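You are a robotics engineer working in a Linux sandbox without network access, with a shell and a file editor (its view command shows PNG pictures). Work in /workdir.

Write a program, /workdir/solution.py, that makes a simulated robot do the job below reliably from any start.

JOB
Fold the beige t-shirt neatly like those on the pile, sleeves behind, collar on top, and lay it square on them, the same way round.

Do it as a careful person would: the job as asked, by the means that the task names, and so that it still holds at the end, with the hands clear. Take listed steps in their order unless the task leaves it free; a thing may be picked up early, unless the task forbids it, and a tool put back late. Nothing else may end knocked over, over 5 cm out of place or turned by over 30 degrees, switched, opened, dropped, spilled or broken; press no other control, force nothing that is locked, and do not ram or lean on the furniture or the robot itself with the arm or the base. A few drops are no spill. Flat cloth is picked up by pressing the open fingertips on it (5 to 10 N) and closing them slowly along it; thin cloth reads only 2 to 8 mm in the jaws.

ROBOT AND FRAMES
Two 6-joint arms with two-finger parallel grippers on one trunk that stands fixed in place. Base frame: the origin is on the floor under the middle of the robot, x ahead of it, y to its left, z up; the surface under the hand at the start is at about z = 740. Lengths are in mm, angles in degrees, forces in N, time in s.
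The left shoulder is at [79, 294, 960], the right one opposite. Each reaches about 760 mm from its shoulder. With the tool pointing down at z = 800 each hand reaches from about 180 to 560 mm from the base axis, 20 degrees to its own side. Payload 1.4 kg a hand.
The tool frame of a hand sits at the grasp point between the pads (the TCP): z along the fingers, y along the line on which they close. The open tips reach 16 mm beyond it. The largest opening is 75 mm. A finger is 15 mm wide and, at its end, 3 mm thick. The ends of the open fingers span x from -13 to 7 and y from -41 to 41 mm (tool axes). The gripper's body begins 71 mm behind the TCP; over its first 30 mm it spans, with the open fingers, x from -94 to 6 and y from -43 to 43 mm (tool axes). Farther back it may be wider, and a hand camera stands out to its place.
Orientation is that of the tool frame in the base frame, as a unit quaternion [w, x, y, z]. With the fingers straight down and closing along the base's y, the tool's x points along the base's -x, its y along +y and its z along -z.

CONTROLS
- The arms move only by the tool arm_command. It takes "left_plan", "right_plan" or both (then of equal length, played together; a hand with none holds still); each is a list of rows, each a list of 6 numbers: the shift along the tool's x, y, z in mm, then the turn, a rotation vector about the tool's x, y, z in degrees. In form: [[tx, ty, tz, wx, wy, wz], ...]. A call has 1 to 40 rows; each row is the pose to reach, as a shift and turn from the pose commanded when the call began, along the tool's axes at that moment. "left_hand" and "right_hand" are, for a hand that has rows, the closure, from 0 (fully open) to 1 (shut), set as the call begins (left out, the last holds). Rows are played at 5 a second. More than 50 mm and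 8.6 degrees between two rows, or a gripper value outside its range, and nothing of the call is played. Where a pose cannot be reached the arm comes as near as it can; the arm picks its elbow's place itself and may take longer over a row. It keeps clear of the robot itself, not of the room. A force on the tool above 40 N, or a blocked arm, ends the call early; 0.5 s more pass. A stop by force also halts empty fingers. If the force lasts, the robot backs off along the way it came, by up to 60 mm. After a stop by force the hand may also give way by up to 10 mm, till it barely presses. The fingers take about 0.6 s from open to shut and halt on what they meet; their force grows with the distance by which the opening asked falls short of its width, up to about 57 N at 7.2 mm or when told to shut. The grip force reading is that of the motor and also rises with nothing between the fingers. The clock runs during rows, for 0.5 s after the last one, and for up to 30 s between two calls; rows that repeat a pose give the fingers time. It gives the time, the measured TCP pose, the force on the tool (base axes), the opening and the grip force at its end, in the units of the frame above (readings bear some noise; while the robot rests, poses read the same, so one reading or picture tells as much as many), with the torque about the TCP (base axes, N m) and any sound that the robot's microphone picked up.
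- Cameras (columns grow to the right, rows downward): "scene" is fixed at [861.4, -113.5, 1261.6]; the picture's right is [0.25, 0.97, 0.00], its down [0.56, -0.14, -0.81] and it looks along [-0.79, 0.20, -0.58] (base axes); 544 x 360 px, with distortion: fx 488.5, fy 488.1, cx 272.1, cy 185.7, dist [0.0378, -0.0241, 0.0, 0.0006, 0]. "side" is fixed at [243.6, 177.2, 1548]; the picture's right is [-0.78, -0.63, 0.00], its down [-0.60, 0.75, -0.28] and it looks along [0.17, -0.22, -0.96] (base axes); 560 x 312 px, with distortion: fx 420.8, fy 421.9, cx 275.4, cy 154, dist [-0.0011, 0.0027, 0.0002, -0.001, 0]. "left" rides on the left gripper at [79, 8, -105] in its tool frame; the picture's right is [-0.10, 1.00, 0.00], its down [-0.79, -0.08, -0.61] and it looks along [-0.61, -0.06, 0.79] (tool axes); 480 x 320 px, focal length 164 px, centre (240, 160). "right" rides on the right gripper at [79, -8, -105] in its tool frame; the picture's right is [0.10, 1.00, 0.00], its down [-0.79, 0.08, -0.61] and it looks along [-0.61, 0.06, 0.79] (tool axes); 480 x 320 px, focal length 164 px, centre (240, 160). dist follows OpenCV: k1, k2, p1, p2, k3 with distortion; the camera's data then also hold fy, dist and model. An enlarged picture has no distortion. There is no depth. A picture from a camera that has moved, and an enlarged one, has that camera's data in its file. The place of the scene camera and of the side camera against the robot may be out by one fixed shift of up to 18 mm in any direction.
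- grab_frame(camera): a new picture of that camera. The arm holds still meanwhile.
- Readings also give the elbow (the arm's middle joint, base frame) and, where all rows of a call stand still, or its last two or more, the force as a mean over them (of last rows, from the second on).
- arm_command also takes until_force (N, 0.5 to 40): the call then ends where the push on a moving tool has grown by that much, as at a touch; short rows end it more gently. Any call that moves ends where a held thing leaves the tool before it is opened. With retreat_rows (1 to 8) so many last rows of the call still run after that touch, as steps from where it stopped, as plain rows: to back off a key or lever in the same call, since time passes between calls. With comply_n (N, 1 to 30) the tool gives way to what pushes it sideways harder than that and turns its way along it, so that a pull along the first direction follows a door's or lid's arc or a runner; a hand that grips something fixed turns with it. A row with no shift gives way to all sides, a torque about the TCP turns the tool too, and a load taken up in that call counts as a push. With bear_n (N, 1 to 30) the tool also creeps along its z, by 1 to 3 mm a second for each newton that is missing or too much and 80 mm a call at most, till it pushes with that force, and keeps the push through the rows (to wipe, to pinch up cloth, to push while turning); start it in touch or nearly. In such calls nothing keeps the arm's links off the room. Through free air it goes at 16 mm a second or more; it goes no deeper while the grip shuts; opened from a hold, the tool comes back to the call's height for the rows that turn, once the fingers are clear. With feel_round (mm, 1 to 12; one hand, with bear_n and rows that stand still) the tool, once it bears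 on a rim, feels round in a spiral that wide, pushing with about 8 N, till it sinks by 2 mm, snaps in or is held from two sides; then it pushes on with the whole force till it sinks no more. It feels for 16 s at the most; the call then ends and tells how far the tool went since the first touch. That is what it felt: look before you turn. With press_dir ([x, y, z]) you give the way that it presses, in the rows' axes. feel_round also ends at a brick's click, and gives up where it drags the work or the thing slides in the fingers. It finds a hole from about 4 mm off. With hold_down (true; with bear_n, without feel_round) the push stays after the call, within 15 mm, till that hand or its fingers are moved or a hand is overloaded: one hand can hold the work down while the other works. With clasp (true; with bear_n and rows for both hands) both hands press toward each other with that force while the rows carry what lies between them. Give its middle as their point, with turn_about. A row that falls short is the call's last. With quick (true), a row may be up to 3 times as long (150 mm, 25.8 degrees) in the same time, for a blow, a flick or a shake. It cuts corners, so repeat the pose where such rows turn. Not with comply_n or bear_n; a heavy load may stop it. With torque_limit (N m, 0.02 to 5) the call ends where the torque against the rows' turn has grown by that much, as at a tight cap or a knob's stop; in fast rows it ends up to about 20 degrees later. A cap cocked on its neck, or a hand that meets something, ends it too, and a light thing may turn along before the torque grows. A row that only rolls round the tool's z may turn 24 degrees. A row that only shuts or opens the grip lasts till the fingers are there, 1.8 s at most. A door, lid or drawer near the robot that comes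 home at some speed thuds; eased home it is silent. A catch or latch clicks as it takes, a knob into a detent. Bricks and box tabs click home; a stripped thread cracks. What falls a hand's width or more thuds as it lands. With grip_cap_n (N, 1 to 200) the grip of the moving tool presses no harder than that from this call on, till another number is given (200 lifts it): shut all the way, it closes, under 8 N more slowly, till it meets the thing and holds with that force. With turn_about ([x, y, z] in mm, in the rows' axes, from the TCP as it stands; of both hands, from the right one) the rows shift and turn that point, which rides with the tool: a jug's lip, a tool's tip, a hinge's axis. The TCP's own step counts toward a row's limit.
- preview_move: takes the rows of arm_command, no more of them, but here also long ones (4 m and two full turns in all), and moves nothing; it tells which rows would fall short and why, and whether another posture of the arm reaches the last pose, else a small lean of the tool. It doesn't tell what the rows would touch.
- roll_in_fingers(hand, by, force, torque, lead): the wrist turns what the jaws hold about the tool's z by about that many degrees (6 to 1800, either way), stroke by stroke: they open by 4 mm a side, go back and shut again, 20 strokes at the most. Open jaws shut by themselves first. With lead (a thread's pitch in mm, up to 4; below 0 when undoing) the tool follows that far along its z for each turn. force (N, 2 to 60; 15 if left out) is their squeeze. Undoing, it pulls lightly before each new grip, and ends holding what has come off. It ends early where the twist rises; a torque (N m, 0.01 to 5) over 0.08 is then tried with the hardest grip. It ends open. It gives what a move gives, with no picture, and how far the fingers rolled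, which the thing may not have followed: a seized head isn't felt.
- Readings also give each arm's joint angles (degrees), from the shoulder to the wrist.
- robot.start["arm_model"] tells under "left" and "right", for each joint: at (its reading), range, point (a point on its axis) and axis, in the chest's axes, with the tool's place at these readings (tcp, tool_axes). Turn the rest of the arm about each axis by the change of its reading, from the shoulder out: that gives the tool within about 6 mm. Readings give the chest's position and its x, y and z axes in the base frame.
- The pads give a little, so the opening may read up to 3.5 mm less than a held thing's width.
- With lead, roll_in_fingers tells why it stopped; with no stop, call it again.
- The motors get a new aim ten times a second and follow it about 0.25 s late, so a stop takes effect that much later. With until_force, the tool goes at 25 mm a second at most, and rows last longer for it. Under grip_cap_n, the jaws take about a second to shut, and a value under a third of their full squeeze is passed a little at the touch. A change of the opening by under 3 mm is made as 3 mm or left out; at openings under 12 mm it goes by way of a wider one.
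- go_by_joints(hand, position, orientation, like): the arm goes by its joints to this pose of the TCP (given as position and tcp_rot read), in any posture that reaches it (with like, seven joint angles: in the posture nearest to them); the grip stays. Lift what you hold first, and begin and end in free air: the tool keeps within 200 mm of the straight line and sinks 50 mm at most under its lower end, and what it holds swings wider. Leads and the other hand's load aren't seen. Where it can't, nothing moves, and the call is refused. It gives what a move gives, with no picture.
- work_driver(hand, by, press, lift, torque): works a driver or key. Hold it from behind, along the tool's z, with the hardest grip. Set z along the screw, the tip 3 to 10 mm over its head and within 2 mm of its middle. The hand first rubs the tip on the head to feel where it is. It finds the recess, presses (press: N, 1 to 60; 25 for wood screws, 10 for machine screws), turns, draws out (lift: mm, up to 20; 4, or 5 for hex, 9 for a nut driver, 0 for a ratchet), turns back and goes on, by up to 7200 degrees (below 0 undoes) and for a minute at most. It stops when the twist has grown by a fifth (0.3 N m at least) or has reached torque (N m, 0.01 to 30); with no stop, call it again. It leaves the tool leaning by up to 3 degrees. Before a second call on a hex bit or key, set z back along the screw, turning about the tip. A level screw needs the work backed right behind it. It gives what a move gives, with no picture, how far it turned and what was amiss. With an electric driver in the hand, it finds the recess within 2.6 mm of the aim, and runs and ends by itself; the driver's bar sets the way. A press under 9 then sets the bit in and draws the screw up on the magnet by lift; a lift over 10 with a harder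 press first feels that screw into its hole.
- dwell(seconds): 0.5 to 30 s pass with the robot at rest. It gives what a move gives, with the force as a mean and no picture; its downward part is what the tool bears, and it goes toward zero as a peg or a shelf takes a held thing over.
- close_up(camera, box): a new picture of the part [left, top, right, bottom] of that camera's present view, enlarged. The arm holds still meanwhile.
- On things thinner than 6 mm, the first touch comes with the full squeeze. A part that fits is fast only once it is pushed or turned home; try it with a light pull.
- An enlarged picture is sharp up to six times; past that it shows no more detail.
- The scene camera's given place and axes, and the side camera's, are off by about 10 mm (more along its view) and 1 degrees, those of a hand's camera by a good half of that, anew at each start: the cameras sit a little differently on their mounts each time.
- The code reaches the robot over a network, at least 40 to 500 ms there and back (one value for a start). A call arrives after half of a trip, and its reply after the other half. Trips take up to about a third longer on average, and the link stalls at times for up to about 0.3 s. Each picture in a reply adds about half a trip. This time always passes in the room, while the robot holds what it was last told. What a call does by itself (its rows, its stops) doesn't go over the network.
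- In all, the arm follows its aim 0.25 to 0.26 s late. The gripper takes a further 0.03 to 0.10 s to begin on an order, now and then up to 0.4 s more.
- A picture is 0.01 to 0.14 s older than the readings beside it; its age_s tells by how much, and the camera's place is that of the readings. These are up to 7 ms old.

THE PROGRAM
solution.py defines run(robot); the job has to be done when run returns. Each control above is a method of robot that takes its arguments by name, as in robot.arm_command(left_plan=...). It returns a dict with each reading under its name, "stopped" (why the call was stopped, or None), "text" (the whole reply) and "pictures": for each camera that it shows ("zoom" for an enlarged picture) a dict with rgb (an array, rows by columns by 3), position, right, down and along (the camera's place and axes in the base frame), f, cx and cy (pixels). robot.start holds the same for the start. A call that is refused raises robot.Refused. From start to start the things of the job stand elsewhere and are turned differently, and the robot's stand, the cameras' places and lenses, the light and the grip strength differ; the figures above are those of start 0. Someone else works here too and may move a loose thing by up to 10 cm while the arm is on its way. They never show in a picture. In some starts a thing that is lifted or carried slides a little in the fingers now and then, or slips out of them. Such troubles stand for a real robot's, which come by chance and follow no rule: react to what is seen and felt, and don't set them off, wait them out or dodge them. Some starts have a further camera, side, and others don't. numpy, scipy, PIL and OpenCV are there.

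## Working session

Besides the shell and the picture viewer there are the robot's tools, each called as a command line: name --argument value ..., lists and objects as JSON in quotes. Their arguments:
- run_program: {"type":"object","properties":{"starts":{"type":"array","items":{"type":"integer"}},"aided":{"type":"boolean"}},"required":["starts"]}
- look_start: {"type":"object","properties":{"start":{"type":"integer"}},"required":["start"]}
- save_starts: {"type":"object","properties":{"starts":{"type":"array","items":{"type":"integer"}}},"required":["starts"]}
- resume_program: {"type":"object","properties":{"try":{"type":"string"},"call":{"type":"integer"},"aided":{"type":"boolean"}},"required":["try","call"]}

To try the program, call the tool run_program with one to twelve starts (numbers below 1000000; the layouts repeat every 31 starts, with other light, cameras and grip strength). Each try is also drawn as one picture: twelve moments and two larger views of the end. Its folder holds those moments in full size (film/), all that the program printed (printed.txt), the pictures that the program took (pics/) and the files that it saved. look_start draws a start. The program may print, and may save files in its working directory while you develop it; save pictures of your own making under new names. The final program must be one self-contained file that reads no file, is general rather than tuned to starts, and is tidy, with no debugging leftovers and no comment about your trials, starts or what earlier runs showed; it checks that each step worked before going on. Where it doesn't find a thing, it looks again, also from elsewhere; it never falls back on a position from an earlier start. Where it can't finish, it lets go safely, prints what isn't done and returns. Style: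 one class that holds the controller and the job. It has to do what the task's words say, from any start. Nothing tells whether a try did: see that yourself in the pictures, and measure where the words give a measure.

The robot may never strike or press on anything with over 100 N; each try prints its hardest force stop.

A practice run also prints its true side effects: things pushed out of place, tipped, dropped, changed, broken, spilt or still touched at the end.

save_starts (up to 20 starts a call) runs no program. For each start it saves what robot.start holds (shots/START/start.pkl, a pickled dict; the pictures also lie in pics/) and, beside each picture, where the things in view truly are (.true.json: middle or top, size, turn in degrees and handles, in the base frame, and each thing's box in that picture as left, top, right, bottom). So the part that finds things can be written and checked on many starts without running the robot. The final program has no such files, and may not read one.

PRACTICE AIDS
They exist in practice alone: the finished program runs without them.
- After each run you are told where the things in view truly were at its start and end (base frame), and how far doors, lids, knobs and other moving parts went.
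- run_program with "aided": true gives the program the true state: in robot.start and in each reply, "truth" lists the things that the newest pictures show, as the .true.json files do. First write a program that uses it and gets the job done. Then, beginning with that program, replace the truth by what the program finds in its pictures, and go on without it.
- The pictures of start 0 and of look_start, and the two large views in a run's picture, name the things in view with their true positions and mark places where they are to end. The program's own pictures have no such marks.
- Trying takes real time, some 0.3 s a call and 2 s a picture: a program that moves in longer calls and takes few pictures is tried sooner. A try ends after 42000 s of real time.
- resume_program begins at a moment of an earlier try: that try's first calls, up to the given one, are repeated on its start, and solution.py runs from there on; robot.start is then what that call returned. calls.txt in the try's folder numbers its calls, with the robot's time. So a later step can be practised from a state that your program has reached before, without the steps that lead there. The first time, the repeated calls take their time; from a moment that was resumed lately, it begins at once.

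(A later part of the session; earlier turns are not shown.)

```bash
cd /workdir; cat > dev/base.py <<'E'
import time, pickle
import numpy as np, cv2
from scipy.spatial.transform import Rotation as Rot
np.set_printoptions(precision=1,suppress=True,linewidth=200)
def tool(yaw,tilt=0,az=0):
    R=Rot.from_euler('z',yaw,degrees=True).as_matrix()@np.diag([-1.,1,-1])
    a=np.radians(az)
    return Rot.from_rotvec(np.array([np.sin(a),-np.cos(a),0])*np.radians(tilt)).as_matrix()@R
def quat(q): return Rot.from_quat([q[1],q[2],q[3],q[0]]).as_matrix()
class Bot:
    def __init__(s,robot):
        s.r=robot; s.last=robot.start; s.log=[]
        s.cmd={h:s.pose(h) for h in('left','right')}
        s.truth=robot.start.get('truth')
    def pose(s,h): return np.array(s.last[h+'_position'],float),quat(s.last[h+'_tcp_rot'])
    def call(s,verbose=False,**k):
        r=s.r.arm_command(**k); s.last=r
        if verbose or r['stopped']: print('   >>',r['stopped'], r['text'] if verbose else '')
        return r
    def show(s,tag):
        for h in('left','right'):
            p,R=s.pose(h); c,C=s.cmd[h]
            print(f"{tag:10s} t={s.last['t']:.1f} {h[0]} p={p} dp={p-c} dR={np.degrees(Rot.from_matrix(R@C.T).as_rotvec())} F={s.last[h+'_ft_force']} w={s.last[h+'_grip_width']} g={s.last[h+'_gripper_force']} q={s.last[h+'_joint angles']}")
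    def rows(s,h,poses):
        p0,R0=s.cmd[h]
        return [[float(v) for v in np.r_[R0.T@(p-p0),np.degrees(Rot.from_matrix(R0.T@R).as_rotvec())]] for p,R in poses]
    def path(s,step=30,turn=7,grip={},hold=0,verbose=False,kw={},**ways):
        seq={h:[] for h in ways}; cur={h:s.cmd[h] for h in ways}
        for i in range(len(next(iter(ways.values())))):
            n=1; nxt={}
            for h in ways:
                p,R=ways[h][i]; p=np.array(p,float); R=cur[h][1] if R is None else R; nxt[h]=(p,R)
                n=max(n,int(np.ceil(np.linalg.norm(p-cur[h][0])/step)),int(np.ceil(np.degrees(Rot.from_matrix(R@cur[h][1].T).magnitude())/turn)))
            for h in ways:
                w=Rot.from_matrix(nxt[h][1]@cur[h][1].T).as_rotvec()
                for k in range(1,n+1):
                    seq[h].append((cur[h][0]+(nxt[h][0]-cur[h][0])*k/n,Rot.from_rotvec(w*k/n).as_matrix()@cur[h][1]))
            cur=nxt
        for h in ways: seq[h]+=[seq[h][-1]]*hold
        N=len(next(iter(seq.values())))
        for a in range(0,N,40):
            k=dict(kw)
            for h in ways:
                k[h+'_plan']=s.rows(h,seq[h][a:a+40])
                if h in grip: k[h+'_hand']=grip[h]
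            r=s.call(verbose=verbose,**k)
            for h in ways: s.cmd[h]=seq[h][a:a+40][-1]
            if r['stopped']:
                for h in ways: s.cmd[h]=s.pose(h)
                break
        return r
    def go(s,step=40,turn=8,grip={},hold=0,verbose=False,kw={},**t):
        return s.path(step,turn,grip,hold,verbose,kw,**{h:[v] for h,v in t.items()})
    def pic(s,cam,tag=None):
        r=s.r.grab_frame(camera=cam)
        if 'truth' in r: s.truth=r['truth']
        return r['pictures'][cam]
    def shirt(s):
        return [t for t in s.truth if t['name']=='beige t-shirt'][0]
E
cat > dev/e1.py <<'E'
def run(robot):
    b=Bot(robot); b.show('start')
    t0=time.time()
    r=b.go(left=([330,300,1000],tool(0)),right=([330,-330,1000],tool(0)),verbose=True); b.show('apart')
    print(r.keys(), list(r['pictures']), time.time()-t0)
    r=robot.grab_frame(camera='side'); print(r.keys(), r['text'], time.time()-t0)
    r=robot.grab_frame(camera='right')
    r=robot.close_up(camera='right',box=[60,20,300,180]); print(r['text'],{k:(v if k!='rgb' else v.shape) for k,v in r['pictures']['zoom'].items()})
    T=b.shirt(); c=np.array(T['own_corners']); u=np.array(T['neck'])-(c[0]+c[1])/2; u[2]=0; u/=np.linalg.norm(u); v=np.array([-u[1],u[0],0])
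    yaw=np.degrees(np.arctan2(u[1],u[0]))
    p=c[0]+u*25+v*20; 
    b.go(right=([p[0],p[1],800],tool(yaw)),grip={'right':0.4}); b.show('above')
    b.pic('right')
    r=b.go(right=([p[0],p[1],740],None),step=5,kw=dict(until_force=5),verbose=True); b.show('touch')
    b.pic('right')
    r=b.call(right_plan=[[0]*6]*5,bear_n=7,verbose=True); b.show('bear')
    r=b.call(right_plan=[[0]*6]*8,bear_n=7,right_hand=1.0,verbose=True); b.show('pinch')
    b.cmd['right']=(b.pose('right')[0],b.cmd['right'][1])
    b.pic('right')
    b.go(right=([p[0],p[1],840],None),step=15,verbose=True); b.show('lift')
    b.pic('right'); b.pic('side'); b.pic('scene'); print(b.shirt())
    print(time.time()-t0)
E
cat dev/base.py dev/e1.py > solution.py
```

```text
(no output)
```

run_program --starts '[0]' --aided true

```text
start 0: the program ran to its end; ended at 18 s after 15 calls; force stops 0; side effects: show tee is still touched; picture: runs/004_start0/film.png
truly, at the start (base frame, mm): beige t-shirt middle [494.0, 53.0, 742.0], its own corners (two of the hem, then the upper outer ends) [[315.0, -168.0, 742.0], [227.0, 153.0, 742.0], [538.0, 327.0, 743.0], [671.0, -160.0, 743.0]], the middle of its top edge [690.0, 107.0, 742.0], 100% lying open; side handle middle [444.0, 470.0, 762.0], turned -75.0 degrees; water pan middle [230.0, 458.0, 772.0], turned -75.0 degrees; lid knob middle [343.0, 499.0, 757.0], turned -75.0 degrees; handle rest middle [438.0, 494.0, 750.0], turned -75.0 degrees; side handle middle [431.0, 518.0, 762.0], turned -75.0 degrees; folded beige t-shirt middle [522.0, -326.0, 771.0], turned -80.0 degrees; folded beige t-shirt middle [523.0, -318.0, 750.0], turned -83.0 degrees
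truly, at the end (base frame, mm): beige t-shirt middle [481.0, 34.0, 747.0], its own corners (two of the hem, then the upper outer ends) [[308.0, -157.0, 801.0], [215.0, 116.0, 742.0], [520.0, 309.0, 743.0], [655.0, -175.0, 742.0]], the middle of its top edge [673.0, 90.0, 742.0], 100% lying open; folded beige t-shirt middle [523.0, -318.0, 750.0], turned -83.0 degrees; folded beige t-shirt middle [522.0, -326.0, 771.0], turned -80.0 degrees; water pan middle [230.0, 458.0, 772.0], turned -75.0 degrees; side handle middle [444.0, 470.0, 762.0], turned -75.0 degrees; lid knob middle [343.0, 499.0, 757.0], turned -75.0 degrees; side handle middle [431.0, 518.0, 762.0], turned -75.0 degrees; handle rest middle [438.0, 494.0, 750.0], turned -75.0 degrees; fire door middle [148.0, 594.0, 784.0], turned -75.0 degrees; smoker lid middle [349.0, 646.0, 775.0], turned -75.0 degrees

left_mean force: [0.1, -0.03, -0.1]
left_wrist_torque: [0.02, -0.01, 0.02]
left_grip_width: 74.9
left_gripper_force: 0.1
left_joint angles: [0.5, 9.9, 0.0, 90.5, 80.3, 90.0, 0.6]
left_elbow: [125.1, 299.0, 1219.9]
right_position: [335.5, -137.5, 757.0]
right_tcp_rot: [0.001, -0.132, 0.991, 0.011]
right_ft_force: [0.0, -0.5, 9.4]
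right_mean force: [-0.47, -0.08, 9.58]
right_wrist_torque: [0.02, 0.01, 0.01]
right_grip_width: 3.6
right_gripper_force: 12.3
right_joint angles: [28.2, 36.6, 0.0, 110.8, 32.0, 88.9, 13.0]
right_elbow: [217.1, -216.0, 1172.0]
right joints allow a turn about the tool's z of: [110.0, -140.0]
chest position: [-0.2, -0.0, 960.1]
chest axes: [[1.0, 0.0, 0.0001], [0.0, 1.0, 0.0], [-0.0001, 0.0, 1.0]]
pinch      t=16.0 l p=[330.4 297.3 995.6] dp=[ 0.4 -2.7 -4.4] dR=[-0.   0.6  0.1] F=[-0.7, -0.7, 0.3] w=74.9 g=0.1 q=[0.5, 9.9, 0.0, 90.5, 80.3, 90.0, 0.6]
pinch      t=16.0 r p=[ 335.5 -137.5  757. ] dp=[ 0.2  3.5 -1.8] dR=[ 0.8  0.1 -0.1] F=[0.0, -0.5, 9.4] w=3.6 g=12.3 q=[28.2, 36.6, 0.0, 110.8, 32.0, 88.9, 13.0]
   >> None t: 17.9
left_position: [330.4, 297.3, 995.6]
left_tcp_rot: [-0.005, -0.001, 1.0, 0.0]
left_ft_force: [0.5, 0.5, 0.5]
left_wrist_torque: [0.03, 0.0, 0.02]
left_grip_width: 74.9
left_gripper_force: 0.0
left_joint angles: [0.5, 9.9, 0.0, 90.4, 80.3, 90.0, 0.6]
left_elbow: [125.1, 299.0, 1219.9]
right_position: [329.6, -143.9, 818.3]
right_tcp_rot: [-0.004, -0.131, 0.991, 0.007]
right_ft_force: [0.8, 1.2, -2.6]
right_wrist_torque: [0.11, -0.05, 0.0]
right_grip_width: 3.6
right_gripper_force: 11.7
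right_joint angles: [27.8, 27.6, 0.0, 108.7, 43.9, 89.1, 12.8]
right_elbow: [185.9, -234.0, 1193.8]
right joints allow a turn about the tool's z of: [110.0, -130.0]
chest position: [-0.1, -0.0, 960.1]
chest axes: [[1.0, 0.0, 0.0], [0.0, 1.0, 0.0], [0.0, 0.0, 1.0]]
lift       t=17.9 l p=[330.4 297.3 995.6] dp=[ 0.4 -2.7 -4.4] dR=[-0.   0.6  0.1] F=[0.5, 0.5, 0.5] w=74.9 g=0.0 q=[0.5, 9.9, 0.0, 90.4, 80.3, 90.0, 0.6]
lift       t=17.9 r p=[ 329.6 -143.9  818.3] dp=[ -4.2  -1.8 -21.7] dR=[ 0.3  0.6 -0.2] F=[0.8, 1.2, -2.6] w=3.6 g=11.7 q=[27.8, 27.6, 0.0, 108.7, 43.9, 89.1, 12.8]
{'name': 'beige t-shirt', 'centre': [481.0, 34.0, 747.0], 'corners': [[308.0, -157.0, 801.0], [655.0, -175.0, 742.0], [520.0, 309.0, 743.0], [215.0, 115.0, 742.0]], 'top_z': 815.0, 'own_corners': [[308.0, -157.0, 801.0], [215.0, 115.0, 742.0], [520.0, 309.0, 743.0], [655.0, -175.0, 742.0]], 'lies_open': 1.0, 'neck': [673.0, 90.0, 742.0]}
137.51794910430908
```

```bash
cd /workdir; R=runs/004_start0; ls $R $R/pics $R/film; cat $R/calls.txt; grep -v -E '^(left_|right_|chest|right joints|left joints)' $R/printed.txt | cut -c1-420
```

```text
runs/004_start0:
calls.txt
film
film.png
pics
printed.txt
solution.py

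runs/004_start0/film:
00_0s.png
01_0s.png
02_7s.png
03_7s.png
04_7s.png
05_16s.png
06_16s.png
07_18s.png
08_18s.png
09_18s.png
10_18s.png
11_18s.png

runs/004_start0/pics:
000_left.json
000_left.png
000_right.json
000_right.png
000_scene.json
000_scene.png
000_side.json
000_side.png
002_side.json
002_side.png
003_right.json
003_right.png
004_zoom.json
004_zoom.png
006_right.json
006_right.png
009_right.json
009_right.png
013_right.json
013_right.png
015_right.json
015_right.png
016_side.json
016_side.png
017_scene.json
017_scene.png
1 2.0 s arm_command
2 2.0 s grab_frame
3 2.1 s grab_frame
4 2.2 s close_up
5 4.4 s arm_command
6 4.4 s grab_frame
7 7.4 s arm_command
8 7.5 s grab_frame
9 9.1 s arm_command
10 16.0 s arm_command
11 16.1 s grab_frame
12 17.9 s arm_command
13 18.0 s grab_frame
14 18.1 s grab_frame
15 18.2 s grab_frame
start      t=0.0 l p=[342.9 195.5 953.2] dp=[0. 0. 0.] dR=[0. 0. 0.] F=[-0.6, 0.8, 0.2] w=74.9 g=0.0 q=[17.4, 15.1, 0.0, 93.4, 70.8, 89.3, 17.2]
start      t=0.0 r p=[265.9 -60.2 995.7] dp=[0. 0. 0.] dR=[0. 0. 0.] F=[-0.1, 0.3, 0.0] w=74.9 g=0.0 q=[43.5, 15.8, 0.0, 83.0, 80.4, 89.3, 43.4]
   >> None t: 2.0
apart      t=2.0 l p=[329.5 297.5 995.5] dp=[-0.5 -2.5 -4.5] dR=[-0.   0.8 -0. ] F=[-2.4, -1.0, -3.0] w=74.9 g=0.0 q=[0.5, 9.9, 0.0, 90.5, 80.5, 90.0, 0.5]
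apart      t=2.0 r p=[ 330.4 -330.6 1000. ] dp=[ 0.4 -0.6  0. ] dR=[-0.5 -0.5 -0.1] F=[-5.3, 1.5, -2.5] w=74.9 g=0.1 q=[-5.3, 9.2, 0.0, 90.0, 80.3, 90.4, -5.3]
dict_keys(['stopped', 'text', 't', 'left_position', 'left_tcp_rot', 'left_ft_force', 'left_wrist_torque', 'left_grip_width', 'left_gripper_force', 'left_joint angles', 'left_elbow', 'right_position', 'right_tcp_rot', 'right_ft_force', 'right_wrist_torque', 'right_grip_width', 'right_gripper_force', 'right_joint angles', 'right_elbow', "left joints allow a turn about the tool's z of", "right joints allow a turn about 
dict_keys(['stopped', 'text', 'taken', 'truth', 'pictures']) taken 1.3981945514678955
2.00 times; it has an f, cx and cy of its own {'position': array([ 251. , -337.3, 1104.2]), 'right': array([-0.1,  1. , -0. ]), 'down': array([0.8, 0.1, 0.6]), 'along': array([ 0.6,  0.1, -0.8]), 'f': 328.1, 'cx': 360.0, 'cy': 280.0, 'age_s': 0.041, 'rgb': (320, 480, 3)}
above      t=4.4 l p=[329.8 297.6 995.7] dp=[-0.2 -2.4 -4.3] dR=[-0.   0.7  0.1] F=[-0.7, -0.9, -1.5] w=74.9 g=0.2 q=[0.5, 9.8, 0.0, 90.5, 80.4, 90.0, 0.5]
above      t=4.4 r p=[ 331.2 -143.5  802.8] dp=[-2.6 -1.4  2.8] dR=[0.2 0.5 0. ] F=[-3.4, -2.8, 0.5] w=45.0 g=0.0 q=[28.0, 29.8, 0.0, 109.3, 41.2, 89.7, 12.7]
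   >> stopped in row 12 (right hand): the force on the tool changed by as much as was asked; the commanded pose now lies on the row's line, as far along as the tool got t: 7.4
stopped in row 12 (right hand): the force on the tool changed by as much as was asked; the commanded pose now lies on the row's line, as far along as the tool got
touch      t=7.4 l p=[330.4 297.2 995.5] dp=[ 0.4 -2.8 -4.5] dR=[-0.   0.6  0.1] F=[-1.7, -0.6, -0.9] w=74.9 g=0.1 q=[0.5, 9.9, 0.0, 90.5, 80.3, 90.0, 0.6]
touch      t=7.4 r p=[ 335.3 -141.   758.8] dp=[0. 0. 0.] dR=[0. 0. 0.] F=[1.6, 0.7, -0.1] w=45.0 g=0.1 q=[28.1, 36.4, 0.0, 110.8, 32.6, 89.6, 12.8]
   >> None t: 9.1
bear       t=9.1 l p=[330.4 297.3 995.6] dp=[ 0.4 -2.7 -4.4] dR=[-0.   0.6  0.1] F=[0.3, -0.1, -0.6] w=74.9 g=0.1 q=[0.5, 9.9, 0.0, 90.5, 80.3, 90.0, 0.6]
bear       t=9.1 r p=[ 335.6 -140.8  757.3] dp=[ 0.3  0.2 -1.5] dR=[0. 0. 0.] F=[-0.9, -0.6, 7.5] w=45.0 g=0.1 q=[28.1, 36.7, 0.0, 110.8, 32.3, 89.7, 12.8]
   >> None t: 16.0
pinch      t=16.0 l p=[330.4 297.3 995.6] dp=[ 0.4 -2.7 -4.4] dR=[-0.   0.6  0.1] F=[-0.7, -0.7, 0.3] w=74.9 g=0.1 q=[0.5, 9.9, 0.0, 90.5, 80.3, 90.0, 0.6]
pinch      t=16.0 r p=[ 335.5 -137.5  757. ] dp=[ 0.2  3.5 -1.8] dR=[ 0.8  0.1 -0.1] F=[0.0, -0.5, 9.4] w=3.6 g=12.3 q=[28.2, 36.6, 0.0, 110.8, 32.0, 88.9, 13.0]
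   >> None t: 17.9
lift       t=17.9 l p=[330.4 297.3 995.6] dp=[ 0.4 -2.7 -4.4] dR=[-0.   0.6  0.1] F=[0.5, 0.5, 0.5] w=74.9 g=0.0 q=[0.5, 9.9, 0.0, 90.4, 80.3, 90.0, 0.6]
lift       t=17.9 r p=[ 329.6 -143.9  818.3] dp=[ -4.2  -1.8 -21.7] dR=[ 0.3  0.6 -0.2] F=[0.8, 1.2, -2.6] w=3.6 g=11.7 q=[27.8, 27.6, 0.0, 108.7, 43.9, 89.1, 12.8]
{'name': 'beige t-shirt', 'centre': [481.0, 34.0, 747.0], 'corners': [[308.0, -157.0, 801.0], [655.0, -175.0, 742.0], [520.0, 309.0, 743.0], [215.0, 115.0, 742.0]], 'top_z': 815.0, 'own_corners': [[308.0, -157.0, 801.0], [215.0, 115.0, 742.0], [520.0, 309.0, 743.0], [655.0, -175.0, 742.0]], 'lies_open': 1.0, 'neck': [673.0, 90.0, 742.0]}
137.51794910430908
```

View /workdir/runs/004_start0/film.png

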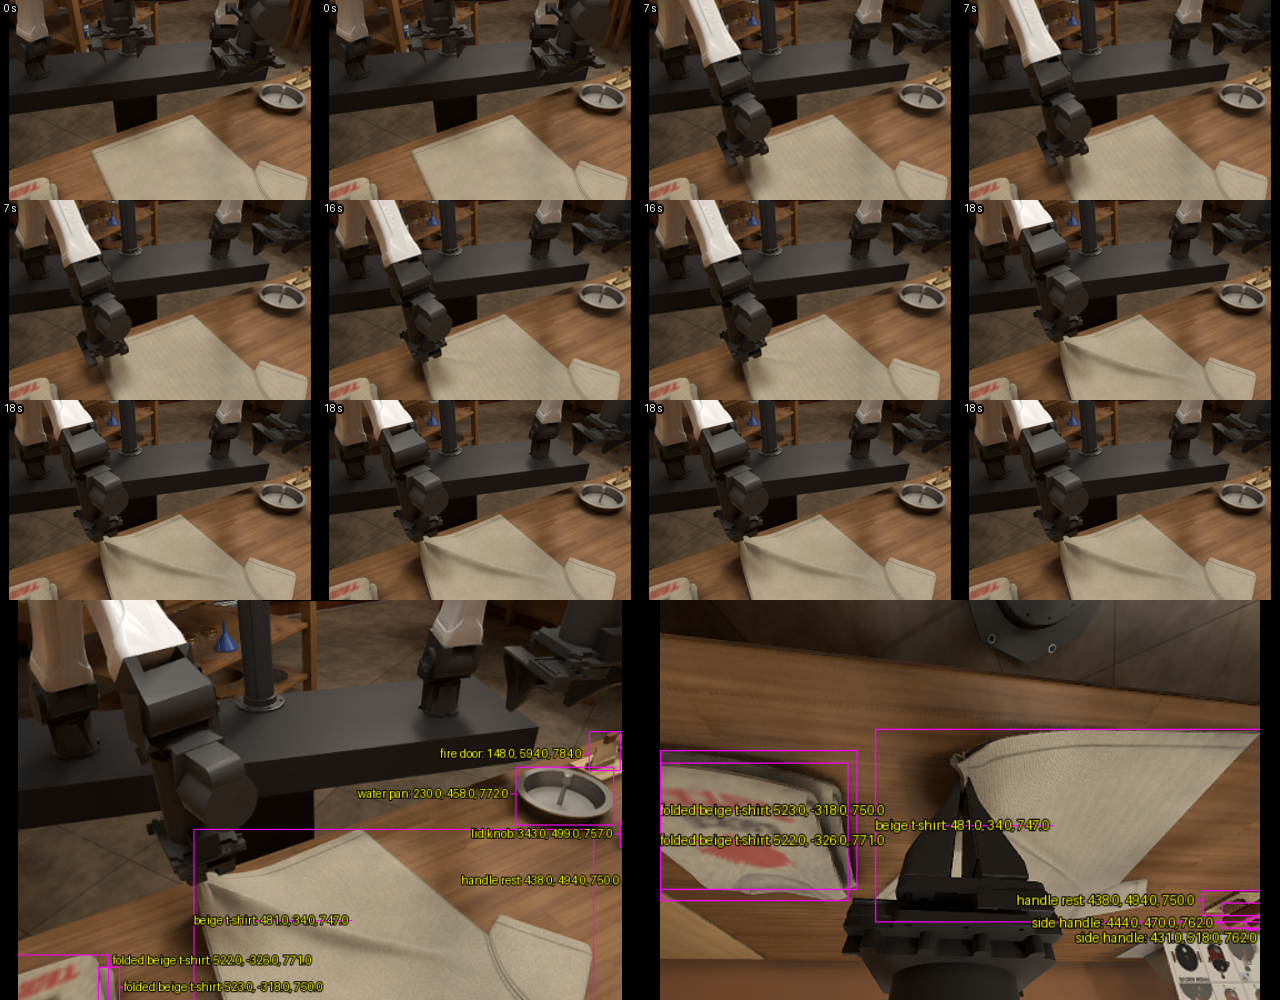

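```bash
cd /workdir; cat > dev/mont.py <<'E'
import sys,cv2,numpy as np,glob,os
# usage: mont.py out cols width files...
out,cols,w=sys.argv[1],int(sys.argv[2]),int(sys.argv[3]); h=w*2//3
ims=[]
for f in sys.argv[4:]:
    im=cv2.imread(f); s=min(w/im.shape[1],h/im.shape[0]); im=cv2.resize(im,None,fx=s,fy=s,interpolation=cv2.INTER_AREA if s<1 else cv2.INTER_CUBIC)
    c=np.zeros((h,w,3),np.uint8); c[:min(h,im.shape[0]),:min(w,im.shape[1])]=im[:h,:w]
    cv2.putText(c,os.path.basename(f)[:-4],(4,16),0,0.5,(0,255,255),1); ims.append(c)
while len(ims)%cols: ims.append(np.zeros((h,w,3),np.uint8))
cv2.imwrite(out,np.vstack([np.hstack(ims[i:i+cols]) for i in range(0,len(ims),cols)]))
E
P=runs/004_start0/pics; python3 dev/mont.py dev/a.png 3 520 $P/002_side.png $P/003_right.png $P/004_zoom.png $P/006_right.png $P/009_right.png $P/013_right.png $P/015_right.png $P/016_side.png $P/017_scene.png
```

```text
(no output)
```

View /workdir/dev/a.png

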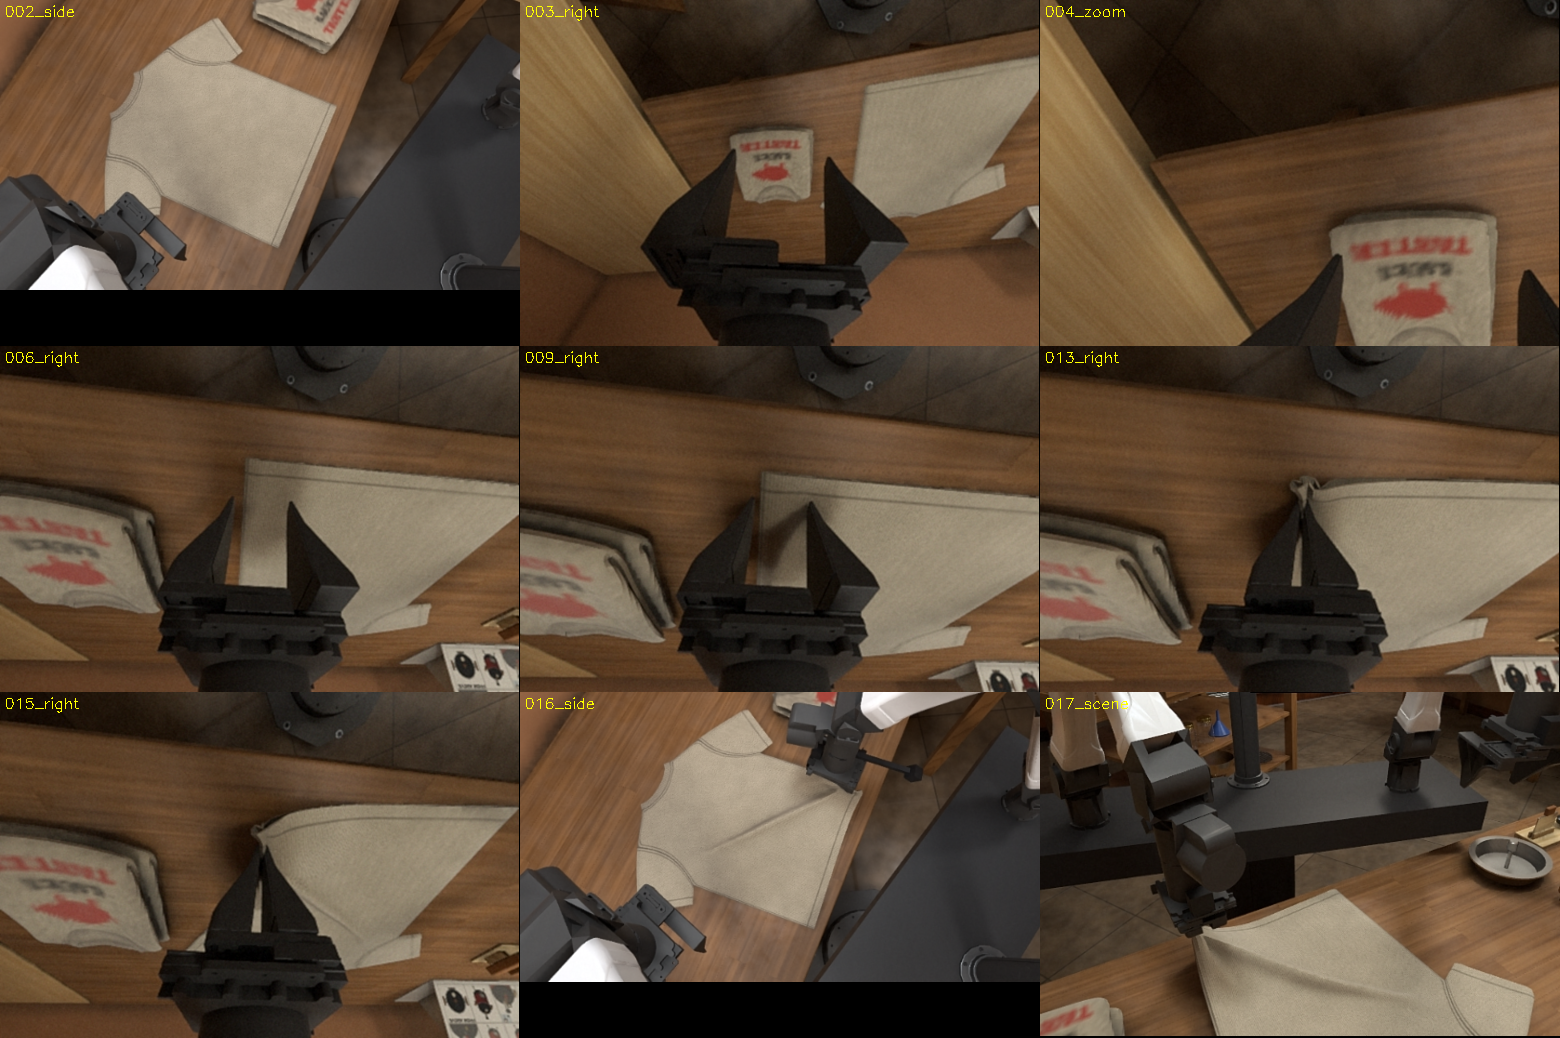

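```bash
cd /workdir; cat > dev/rect.py <<'E'
import sys,cv2,json,numpy as np
def load(f):
    c=json.load(open(f[:-4]+'.json')); c={k:(np.array(v) if isinstance(v,list) else v) for k,v in c.items()}; c['rgb']=cv2.imread(f)[:,:,::-1].copy(); return c
def project(c,P):
    d=P-c['position']; z=d@c['along']; z=np.where(z>1,z,np.nan); x=d@c['right']/z; y=d@c['down']/z
    if 'dist' in c:
        k1,k2,p1,p2,k3=c['dist']; r=x*x+y*y; g=1+k1*r+k2*r*r+k3*r**3
        x,y=x*g+2*p1*x*y+p2*(r+2*x*x),y*g+p1*(r+2*y*y)+2*p2*x*y
    return np.nan_to_num(np.stack([c['f']*x+c['cx'],c.get('fy',c['f'])*y+c['cy']],-1),nan=-1e4)
def top(c,o,yaw,ur,vr,z=743,s=1.0,grid=50):
    a=np.radians(yaw); U=np.array([np.cos(a),np.sin(a),0]); V=np.array([-U[1],U[0],0])
    u=np.arange(ur[1],ur[0],-1/s); v=np.arange(vr[1],vr[0],-1/s)
    P=np.array([o[0],o[1],z])+u[:,None,None]*U+v[None,:,None]*V
    m=project(c,P).astype(np.float32)-0.5
    im=cv2.remap(c['rgb'],m[...,0],m[...,1],cv2.INTER_CUBIC)[:,:,::-1].copy()
    if grid:
        for uu in range(-1000,1000,grid):
            y=int((ur[1]-uu)*s); cv2.putText(im,str(uu),(0,y),0,0.35,(0,255,255),1)
            x=int((vr[1]-uu)*s); cv2.putText(im,str(uu),(x-10,10),0,0.35,(0,255,255),1)
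            for vv in range(-1000,1000,grid): cv2.circle(im,(int((vr[1]-vv)*s),y),1,(255,0,0),-1)
    return im
if __name__=='__main__':
    c=load('runs/004_start0/pics/002_side.png')
    cv2.imwrite('dev/a.png',top(c,(271,-7.5),15.3,(-60,520),(-520,330),s=1.5))
E
python3 dev/rect.py; python3 -c "
import numpy as np
o=np.array([271,-7.5]);a=np.radians(15.3);U=np.array([np.cos(a),np.sin(a)]);V=np.array([-U[1],U[0]])
for p in [[315.0, -168.0], [227.0, 153.0], [538.0, 327.0], [671.0, -160.0],[690,107],[494,53],[522,-326]]: print(((p-o)@U).round(),((p-o)@V).round())"
```

```text
0.0 -166.0
-0.0 166.0
346.0 252.0
346.0 -253.0
434.0 -0.0
231.0 -0.0
158.0 -373.0
```

View /workdir/dev/a.png

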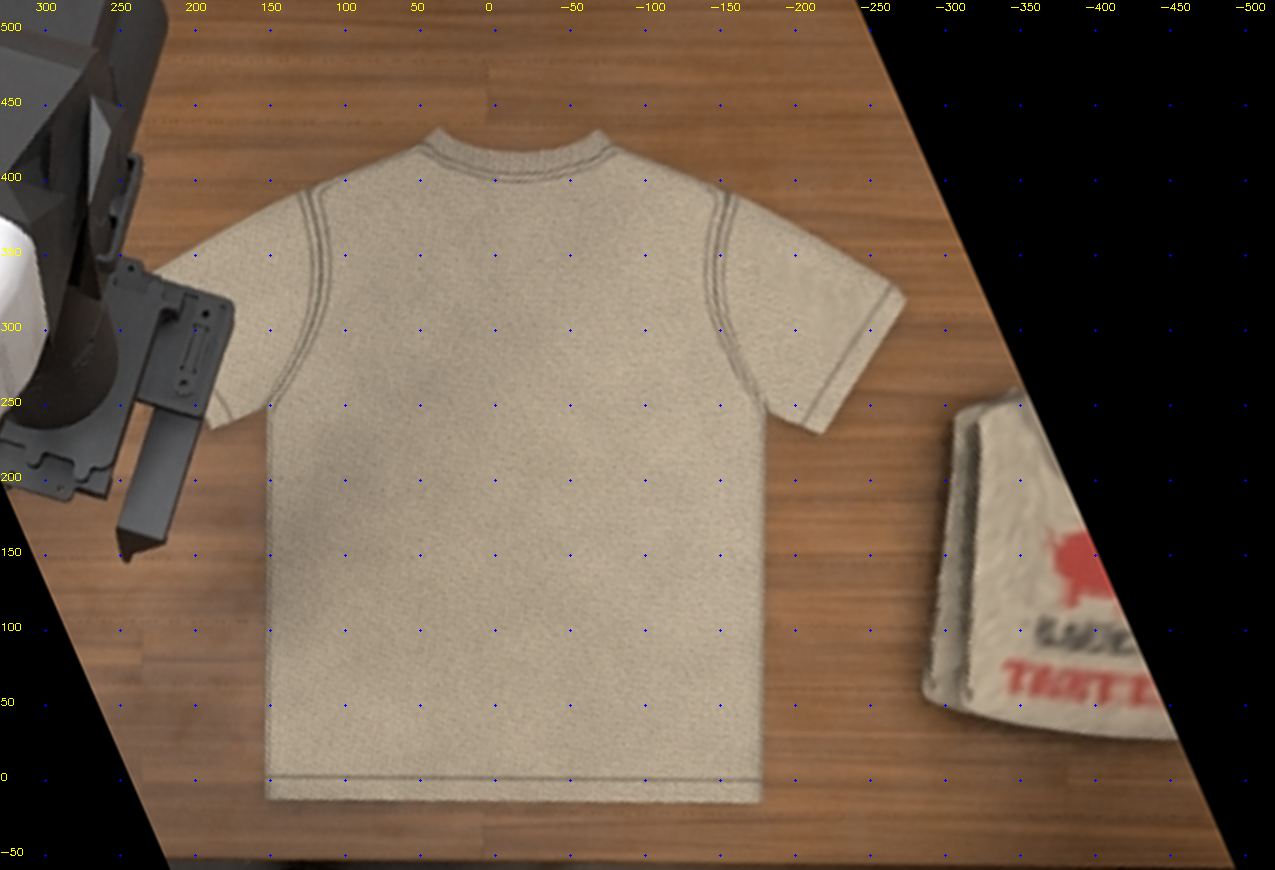

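```bash
cd /workdir; cat > dev/base.py <<'E'
import time, pickle
import numpy as np, cv2
from scipy.spatial.transform import Rotation as Rot
np.set_printoptions(precision=1,suppress=True,linewidth=200)
Z=np.array([0,0,1.]); TIP=np.array([0,0,16.]); TABLE=740
def rv(a,deg): return Rot.from_rotvec(np.array(a,float)*np.radians(deg)).as_matrix()
def tool(yaw,tilt=0,lean=0):
    """yaw: heading; tilt: fingers point ahead; lean: fingers point to the left"""
    return rv(Z,yaw)@rv([1,0,0],lean)@rv([0,-1,0],tilt)@np.diag([-1.,1,-1])
def quat(q): return Rot.from_quat([q[1],q[2],q[3],q[0]]).as_matrix()
class Arm:
    def __init__(s,m,chest):
        k=[0,1,3,4,5,6]
        s.at=np.array(m['at'])[k]; s.rng=np.array(m['range'])[k]
        s.pt=np.array(m['point'])[k]+chest; s.ax=np.array(m['axis'])[k]; s.ax/=np.linalg.norm(s.ax,axis=1)[:,None]
        s.tcp=np.array(m['tcp'])+chest; s.R=Rot.from_matrix(np.array(m['tool_axes']).T).as_matrix()
    def fk(s,q):
        R=np.eye(3); t=np.zeros(3); P=[];A=[]
        for i in range(6):
            p=R@s.pt[i]+t; a=R@s.ax[i]; P.append(p);A.append(a)
            Q=cv2.Rodrigues(a*np.radians(q[i]-s.at[i]))[0]
            R=Q@R; t=Q@(t-p)+p
        return R@s.tcp+t,R@s.R,np.array(P),np.array(A)
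    def ik(s,p,R):
        az=np.degrees(np.arctan2(*(p-200*R[:,2]-s.pt[0])[[1,0]]))
        q=np.array([az*s.ax[0,2],35,100,40,90,0.])
        for it in range(40):
            x,M,P,A=s.fk(q)
            e=np.r_[p-x,200*cv2.Rodrigues(R@M.T)[0].ravel()]
            if np.abs(e).max()<0.2: break
            J=np.vstack([np.cross(A,x-P).T,200*A.T])
            dq=np.degrees(J.T@np.linalg.solve(J@J.T+100*np.eye(6),e))
            dq*=min(1,30/np.abs(dq).max())
            q=np.clip(q+dq,s.rng[:,0],s.rng[:,1])
        return q,np.linalg.norm(e)
    def ok(s,tip,R):
        q,e=s.ik(tip-R@TIP,R); return e<1 and q[2]>38
class Bot:
    def __init__(s,robot):
        s.r=robot; s.last=robot.start; s.t0=time.time()
        s.cmd={h:s.pose(h) for h in('left','right')}
        s.truth=robot.start.get('truth')
        if 'arm_model' in robot.start: s.arm={h:Arm(robot.start['arm_model'][h],np.array(robot.start['chest position'])) for h in('left','right')}
    def pose(s,h):
        R=quat(s.last[h+'_tcp_rot']); return np.array(s.last[h+'_position'],float)+R@TIP,R
    def call(s,verbose=False,**k):
        r=s.r.arm_command(**k); s.last=r
        if verbose or r['stopped']: print('   >>',r['stopped'], r['text'] if verbose else '')
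        ex=[l for l in r['text'].split('\n') if not l.startswith(('left','right','chest','t:'))]
        if ex: print('   ..',ex)
        return r
    def show(s,tag,hs=('left','right')):
        for h in hs:
            p,R=s.pose(h); c,C=s.cmd[h]
            print(f"{tag:8s} t={s.last['t']:.1f}/{time.time()-s.t0:.0f} {h[0]} p={p} dp={p-c} dR={np.degrees(Rot.from_matrix(R@C.T).as_rotvec())} F={s.last[h+'_ft_force']} w={s.last[h+'_grip_width']} g={s.last[h+'_gripper_force']}")
    def rows(s,h,poses):
        p0,R0=s.cmd[h]
        return [[float(v) for v in np.r_[R0.T@(p-R@TIP-p0+R0@TIP),np.degrees(Rot.from_matrix(R0.T@R).as_rotvec())]] for p,R in poses]
    def path(s,step=40,turn=8,grip={},hold=0,verbose=False,kw={},**ways):
        seq={h:[] for h in ways}; cur={h:s.cmd[h] for h in ways}
        for i in range(len(next(iter(ways.values())))):
            n=1; nxt={}
            for h in ways:
                p,R=ways[h][i]; p=cur[h][0] if p is None else np.array(p,float); R=cur[h][1] if R is None else R; nxt[h]=(p,R)
                n=max(n,int(np.ceil(np.linalg.norm(p-cur[h][0])/step)),int(np.ceil(np.degrees(Rot.from_matrix(R@cur[h][1].T).magnitude())/turn)))
            for h in ways:
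                w=Rot.from_matrix(nxt[h][1]@cur[h][1].T).as_rotvec()
                for k in range(1,n+1):
                    seq[h].append((cur[h][0]+(nxt[h][0]-cur[h][0])*k/n,Rot.from_rotvec(w*k/n).as_matrix()@cur[h][1]))
            cur=nxt
        for h in ways: seq[h]+=[seq[h][-1]]*hold
        N=len(next(iter(seq.values())))
        for a in range(0,N,40):
            k=dict(kw)
            for h in ways:
                k[h+'_plan']=s.rows(h,seq[h][a:a+40])
                if h in grip: k[h+'_hand']=grip[h]
            r=s.call(verbose=verbose,**k)
            for h in ways: s.cmd[h]=seq[h][a:a+40][-1]
            if r['stopped']:
                for h in ways: s.cmd[h]=s.pose(h)
                break
        return r
    def go(s,step=45,turn=8.4,grip={},hold=0,verbose=False,kw={},**t):
        return s.path(step,turn,grip,hold,verbose,kw,**{h:[v] for h,v in t.items()})
    def pic(s,*cams):
        for cam in cams:
            r=s.r.grab_frame(camera=cam)
            if 'truth' in r: s.truth=r['truth']
        return r['pictures'][cam]
    def shirt(s):
        return [t for t in s.truth if t['name']=='beige t-shirt'][0]
    def frame(s):
        T=s.shirt(); c=np.array(T['own_corners']); o=(c[0]+c[1])/2; u=np.array(T['neck'])-o; u[2]=0; u/=np.linalg.norm(u); o[2]=TABLE
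        s.o,s.U,s.V,s.yaw=o,u,np.array([-u[1],u[0],0]),np.degrees(np.arctan2(u[1],u[0]))
    def P(s,u,v,z=0): return s.o+u*s.U+v*s.V+z*Z
    def tell(s,tag):
        T=s.shirt(); f=lambda p:np.array([(p-s.o)@s.U,(p-s.o)@s.V,p[2]-TABLE]).round().astype(int).tolist()
        print('TRUTH',tag,'hemR,hemL,cuffL,cuffR',[f(np.array(p)) for p in T['own_corners']],'neck',f(np.array(T['neck'])),'top',T['top_z']-TABLE,'open',T['lies_open'])
    def reach(s,h,p,yaw,lean=0,least=0):
        for t in range(least,56,3):
            if s.arm[h].ok(p,tool(yaw,t,lean)): return t
        print('no reach',h,p,yaw,lean); return 55
E
python3 - <<'E' >> dev/base.py
import pickle
print('SIG=',{tuple(pickle.load(open(f'/workdir/shots/{s}/start.pkl','rb'))['left_position']):s for s in range(31)})
print("def which(robot): return SIG.get(tuple(robot.start['left_position']))")
E
cat > dev/e2.py <<'E'
def fold1(b,h,u,v,line,yaw=0,op=36,press=14,lean_end=0):
    sg=1 if v<0 else -1
    p=b.P(u,v); e=b.P(u,2*line-v); yw=b.yaw+yaw
    t0=b.reach(h,p,yw); t1=b.reach(h,e,b.yaw-yaw,lean_end); print('tilts',t0,t1)
    R=tool(yw,t0)
    b.go(**{h:(p+30*Z,R)},grip={h:1-op/75}); b.show('above',[h])
    b.go(**{h:(p-press*Z,R)},step=15); b.show('press',[h]); b.pic(h)
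    b.go(**{h:(p-press*Z+sg*b.V*op/2,R)},step=op/8,grip={h:1.0},kw=dict(grip_cap_n=60),hold=1); b.show('shut',[h]); b.pic(h)
    p1=p+sg*b.V*op/2; e=b.P(u,2*line-v-sg*op/2*0); r=np.linalg.norm(e-p)/2
    w=[]
    for k in np.linspace(0,1,9)[1:]:
        a=k*np.pi; s=(1-np.cos(a))/2
        w.append((p1+(e-p1)*s+Z*(0.7*r*np.sin(a)+12*k),tool(yw-2*yaw*s,t0+(t1-t0)*s,lean_end*s)))
    b.path(**{h:w[:4]},step=25); b.show('mid',[h]); b.pic('side'); b.tell('mid')
    b.path(**{h:w[4:]},step=25); b.show('end',[h]); b.pic(h,'side'); b.tell('end')
    b.go(**{h:(None,None)},grip={h:0.5},hold=1)
    b.path(**{h:[(e+sg*15*b.V+50*Z,None),([330,-330 if h=='right' else 330,930],tool(0))]}); b.pic(h,'side'); b.tell('done'); b.show('done',[h])
def run(robot):
    b=Bot(robot); b.frame(); k=which(robot); print('start',k)
    b.go(left=([330,350,980],tool(0)),right=([330,-330,930],tool(0)))
    if k==0:
        fold1(b,'right',292,-222,-94)
    elif k==24:
        fold1(b,'right',215,-156,-94)
    elif k==12:
        fold1(b,'right',22,-156,-94)
E
cat dev/base.py dev/e2.py > solution.py
```

```text
(no output)
```

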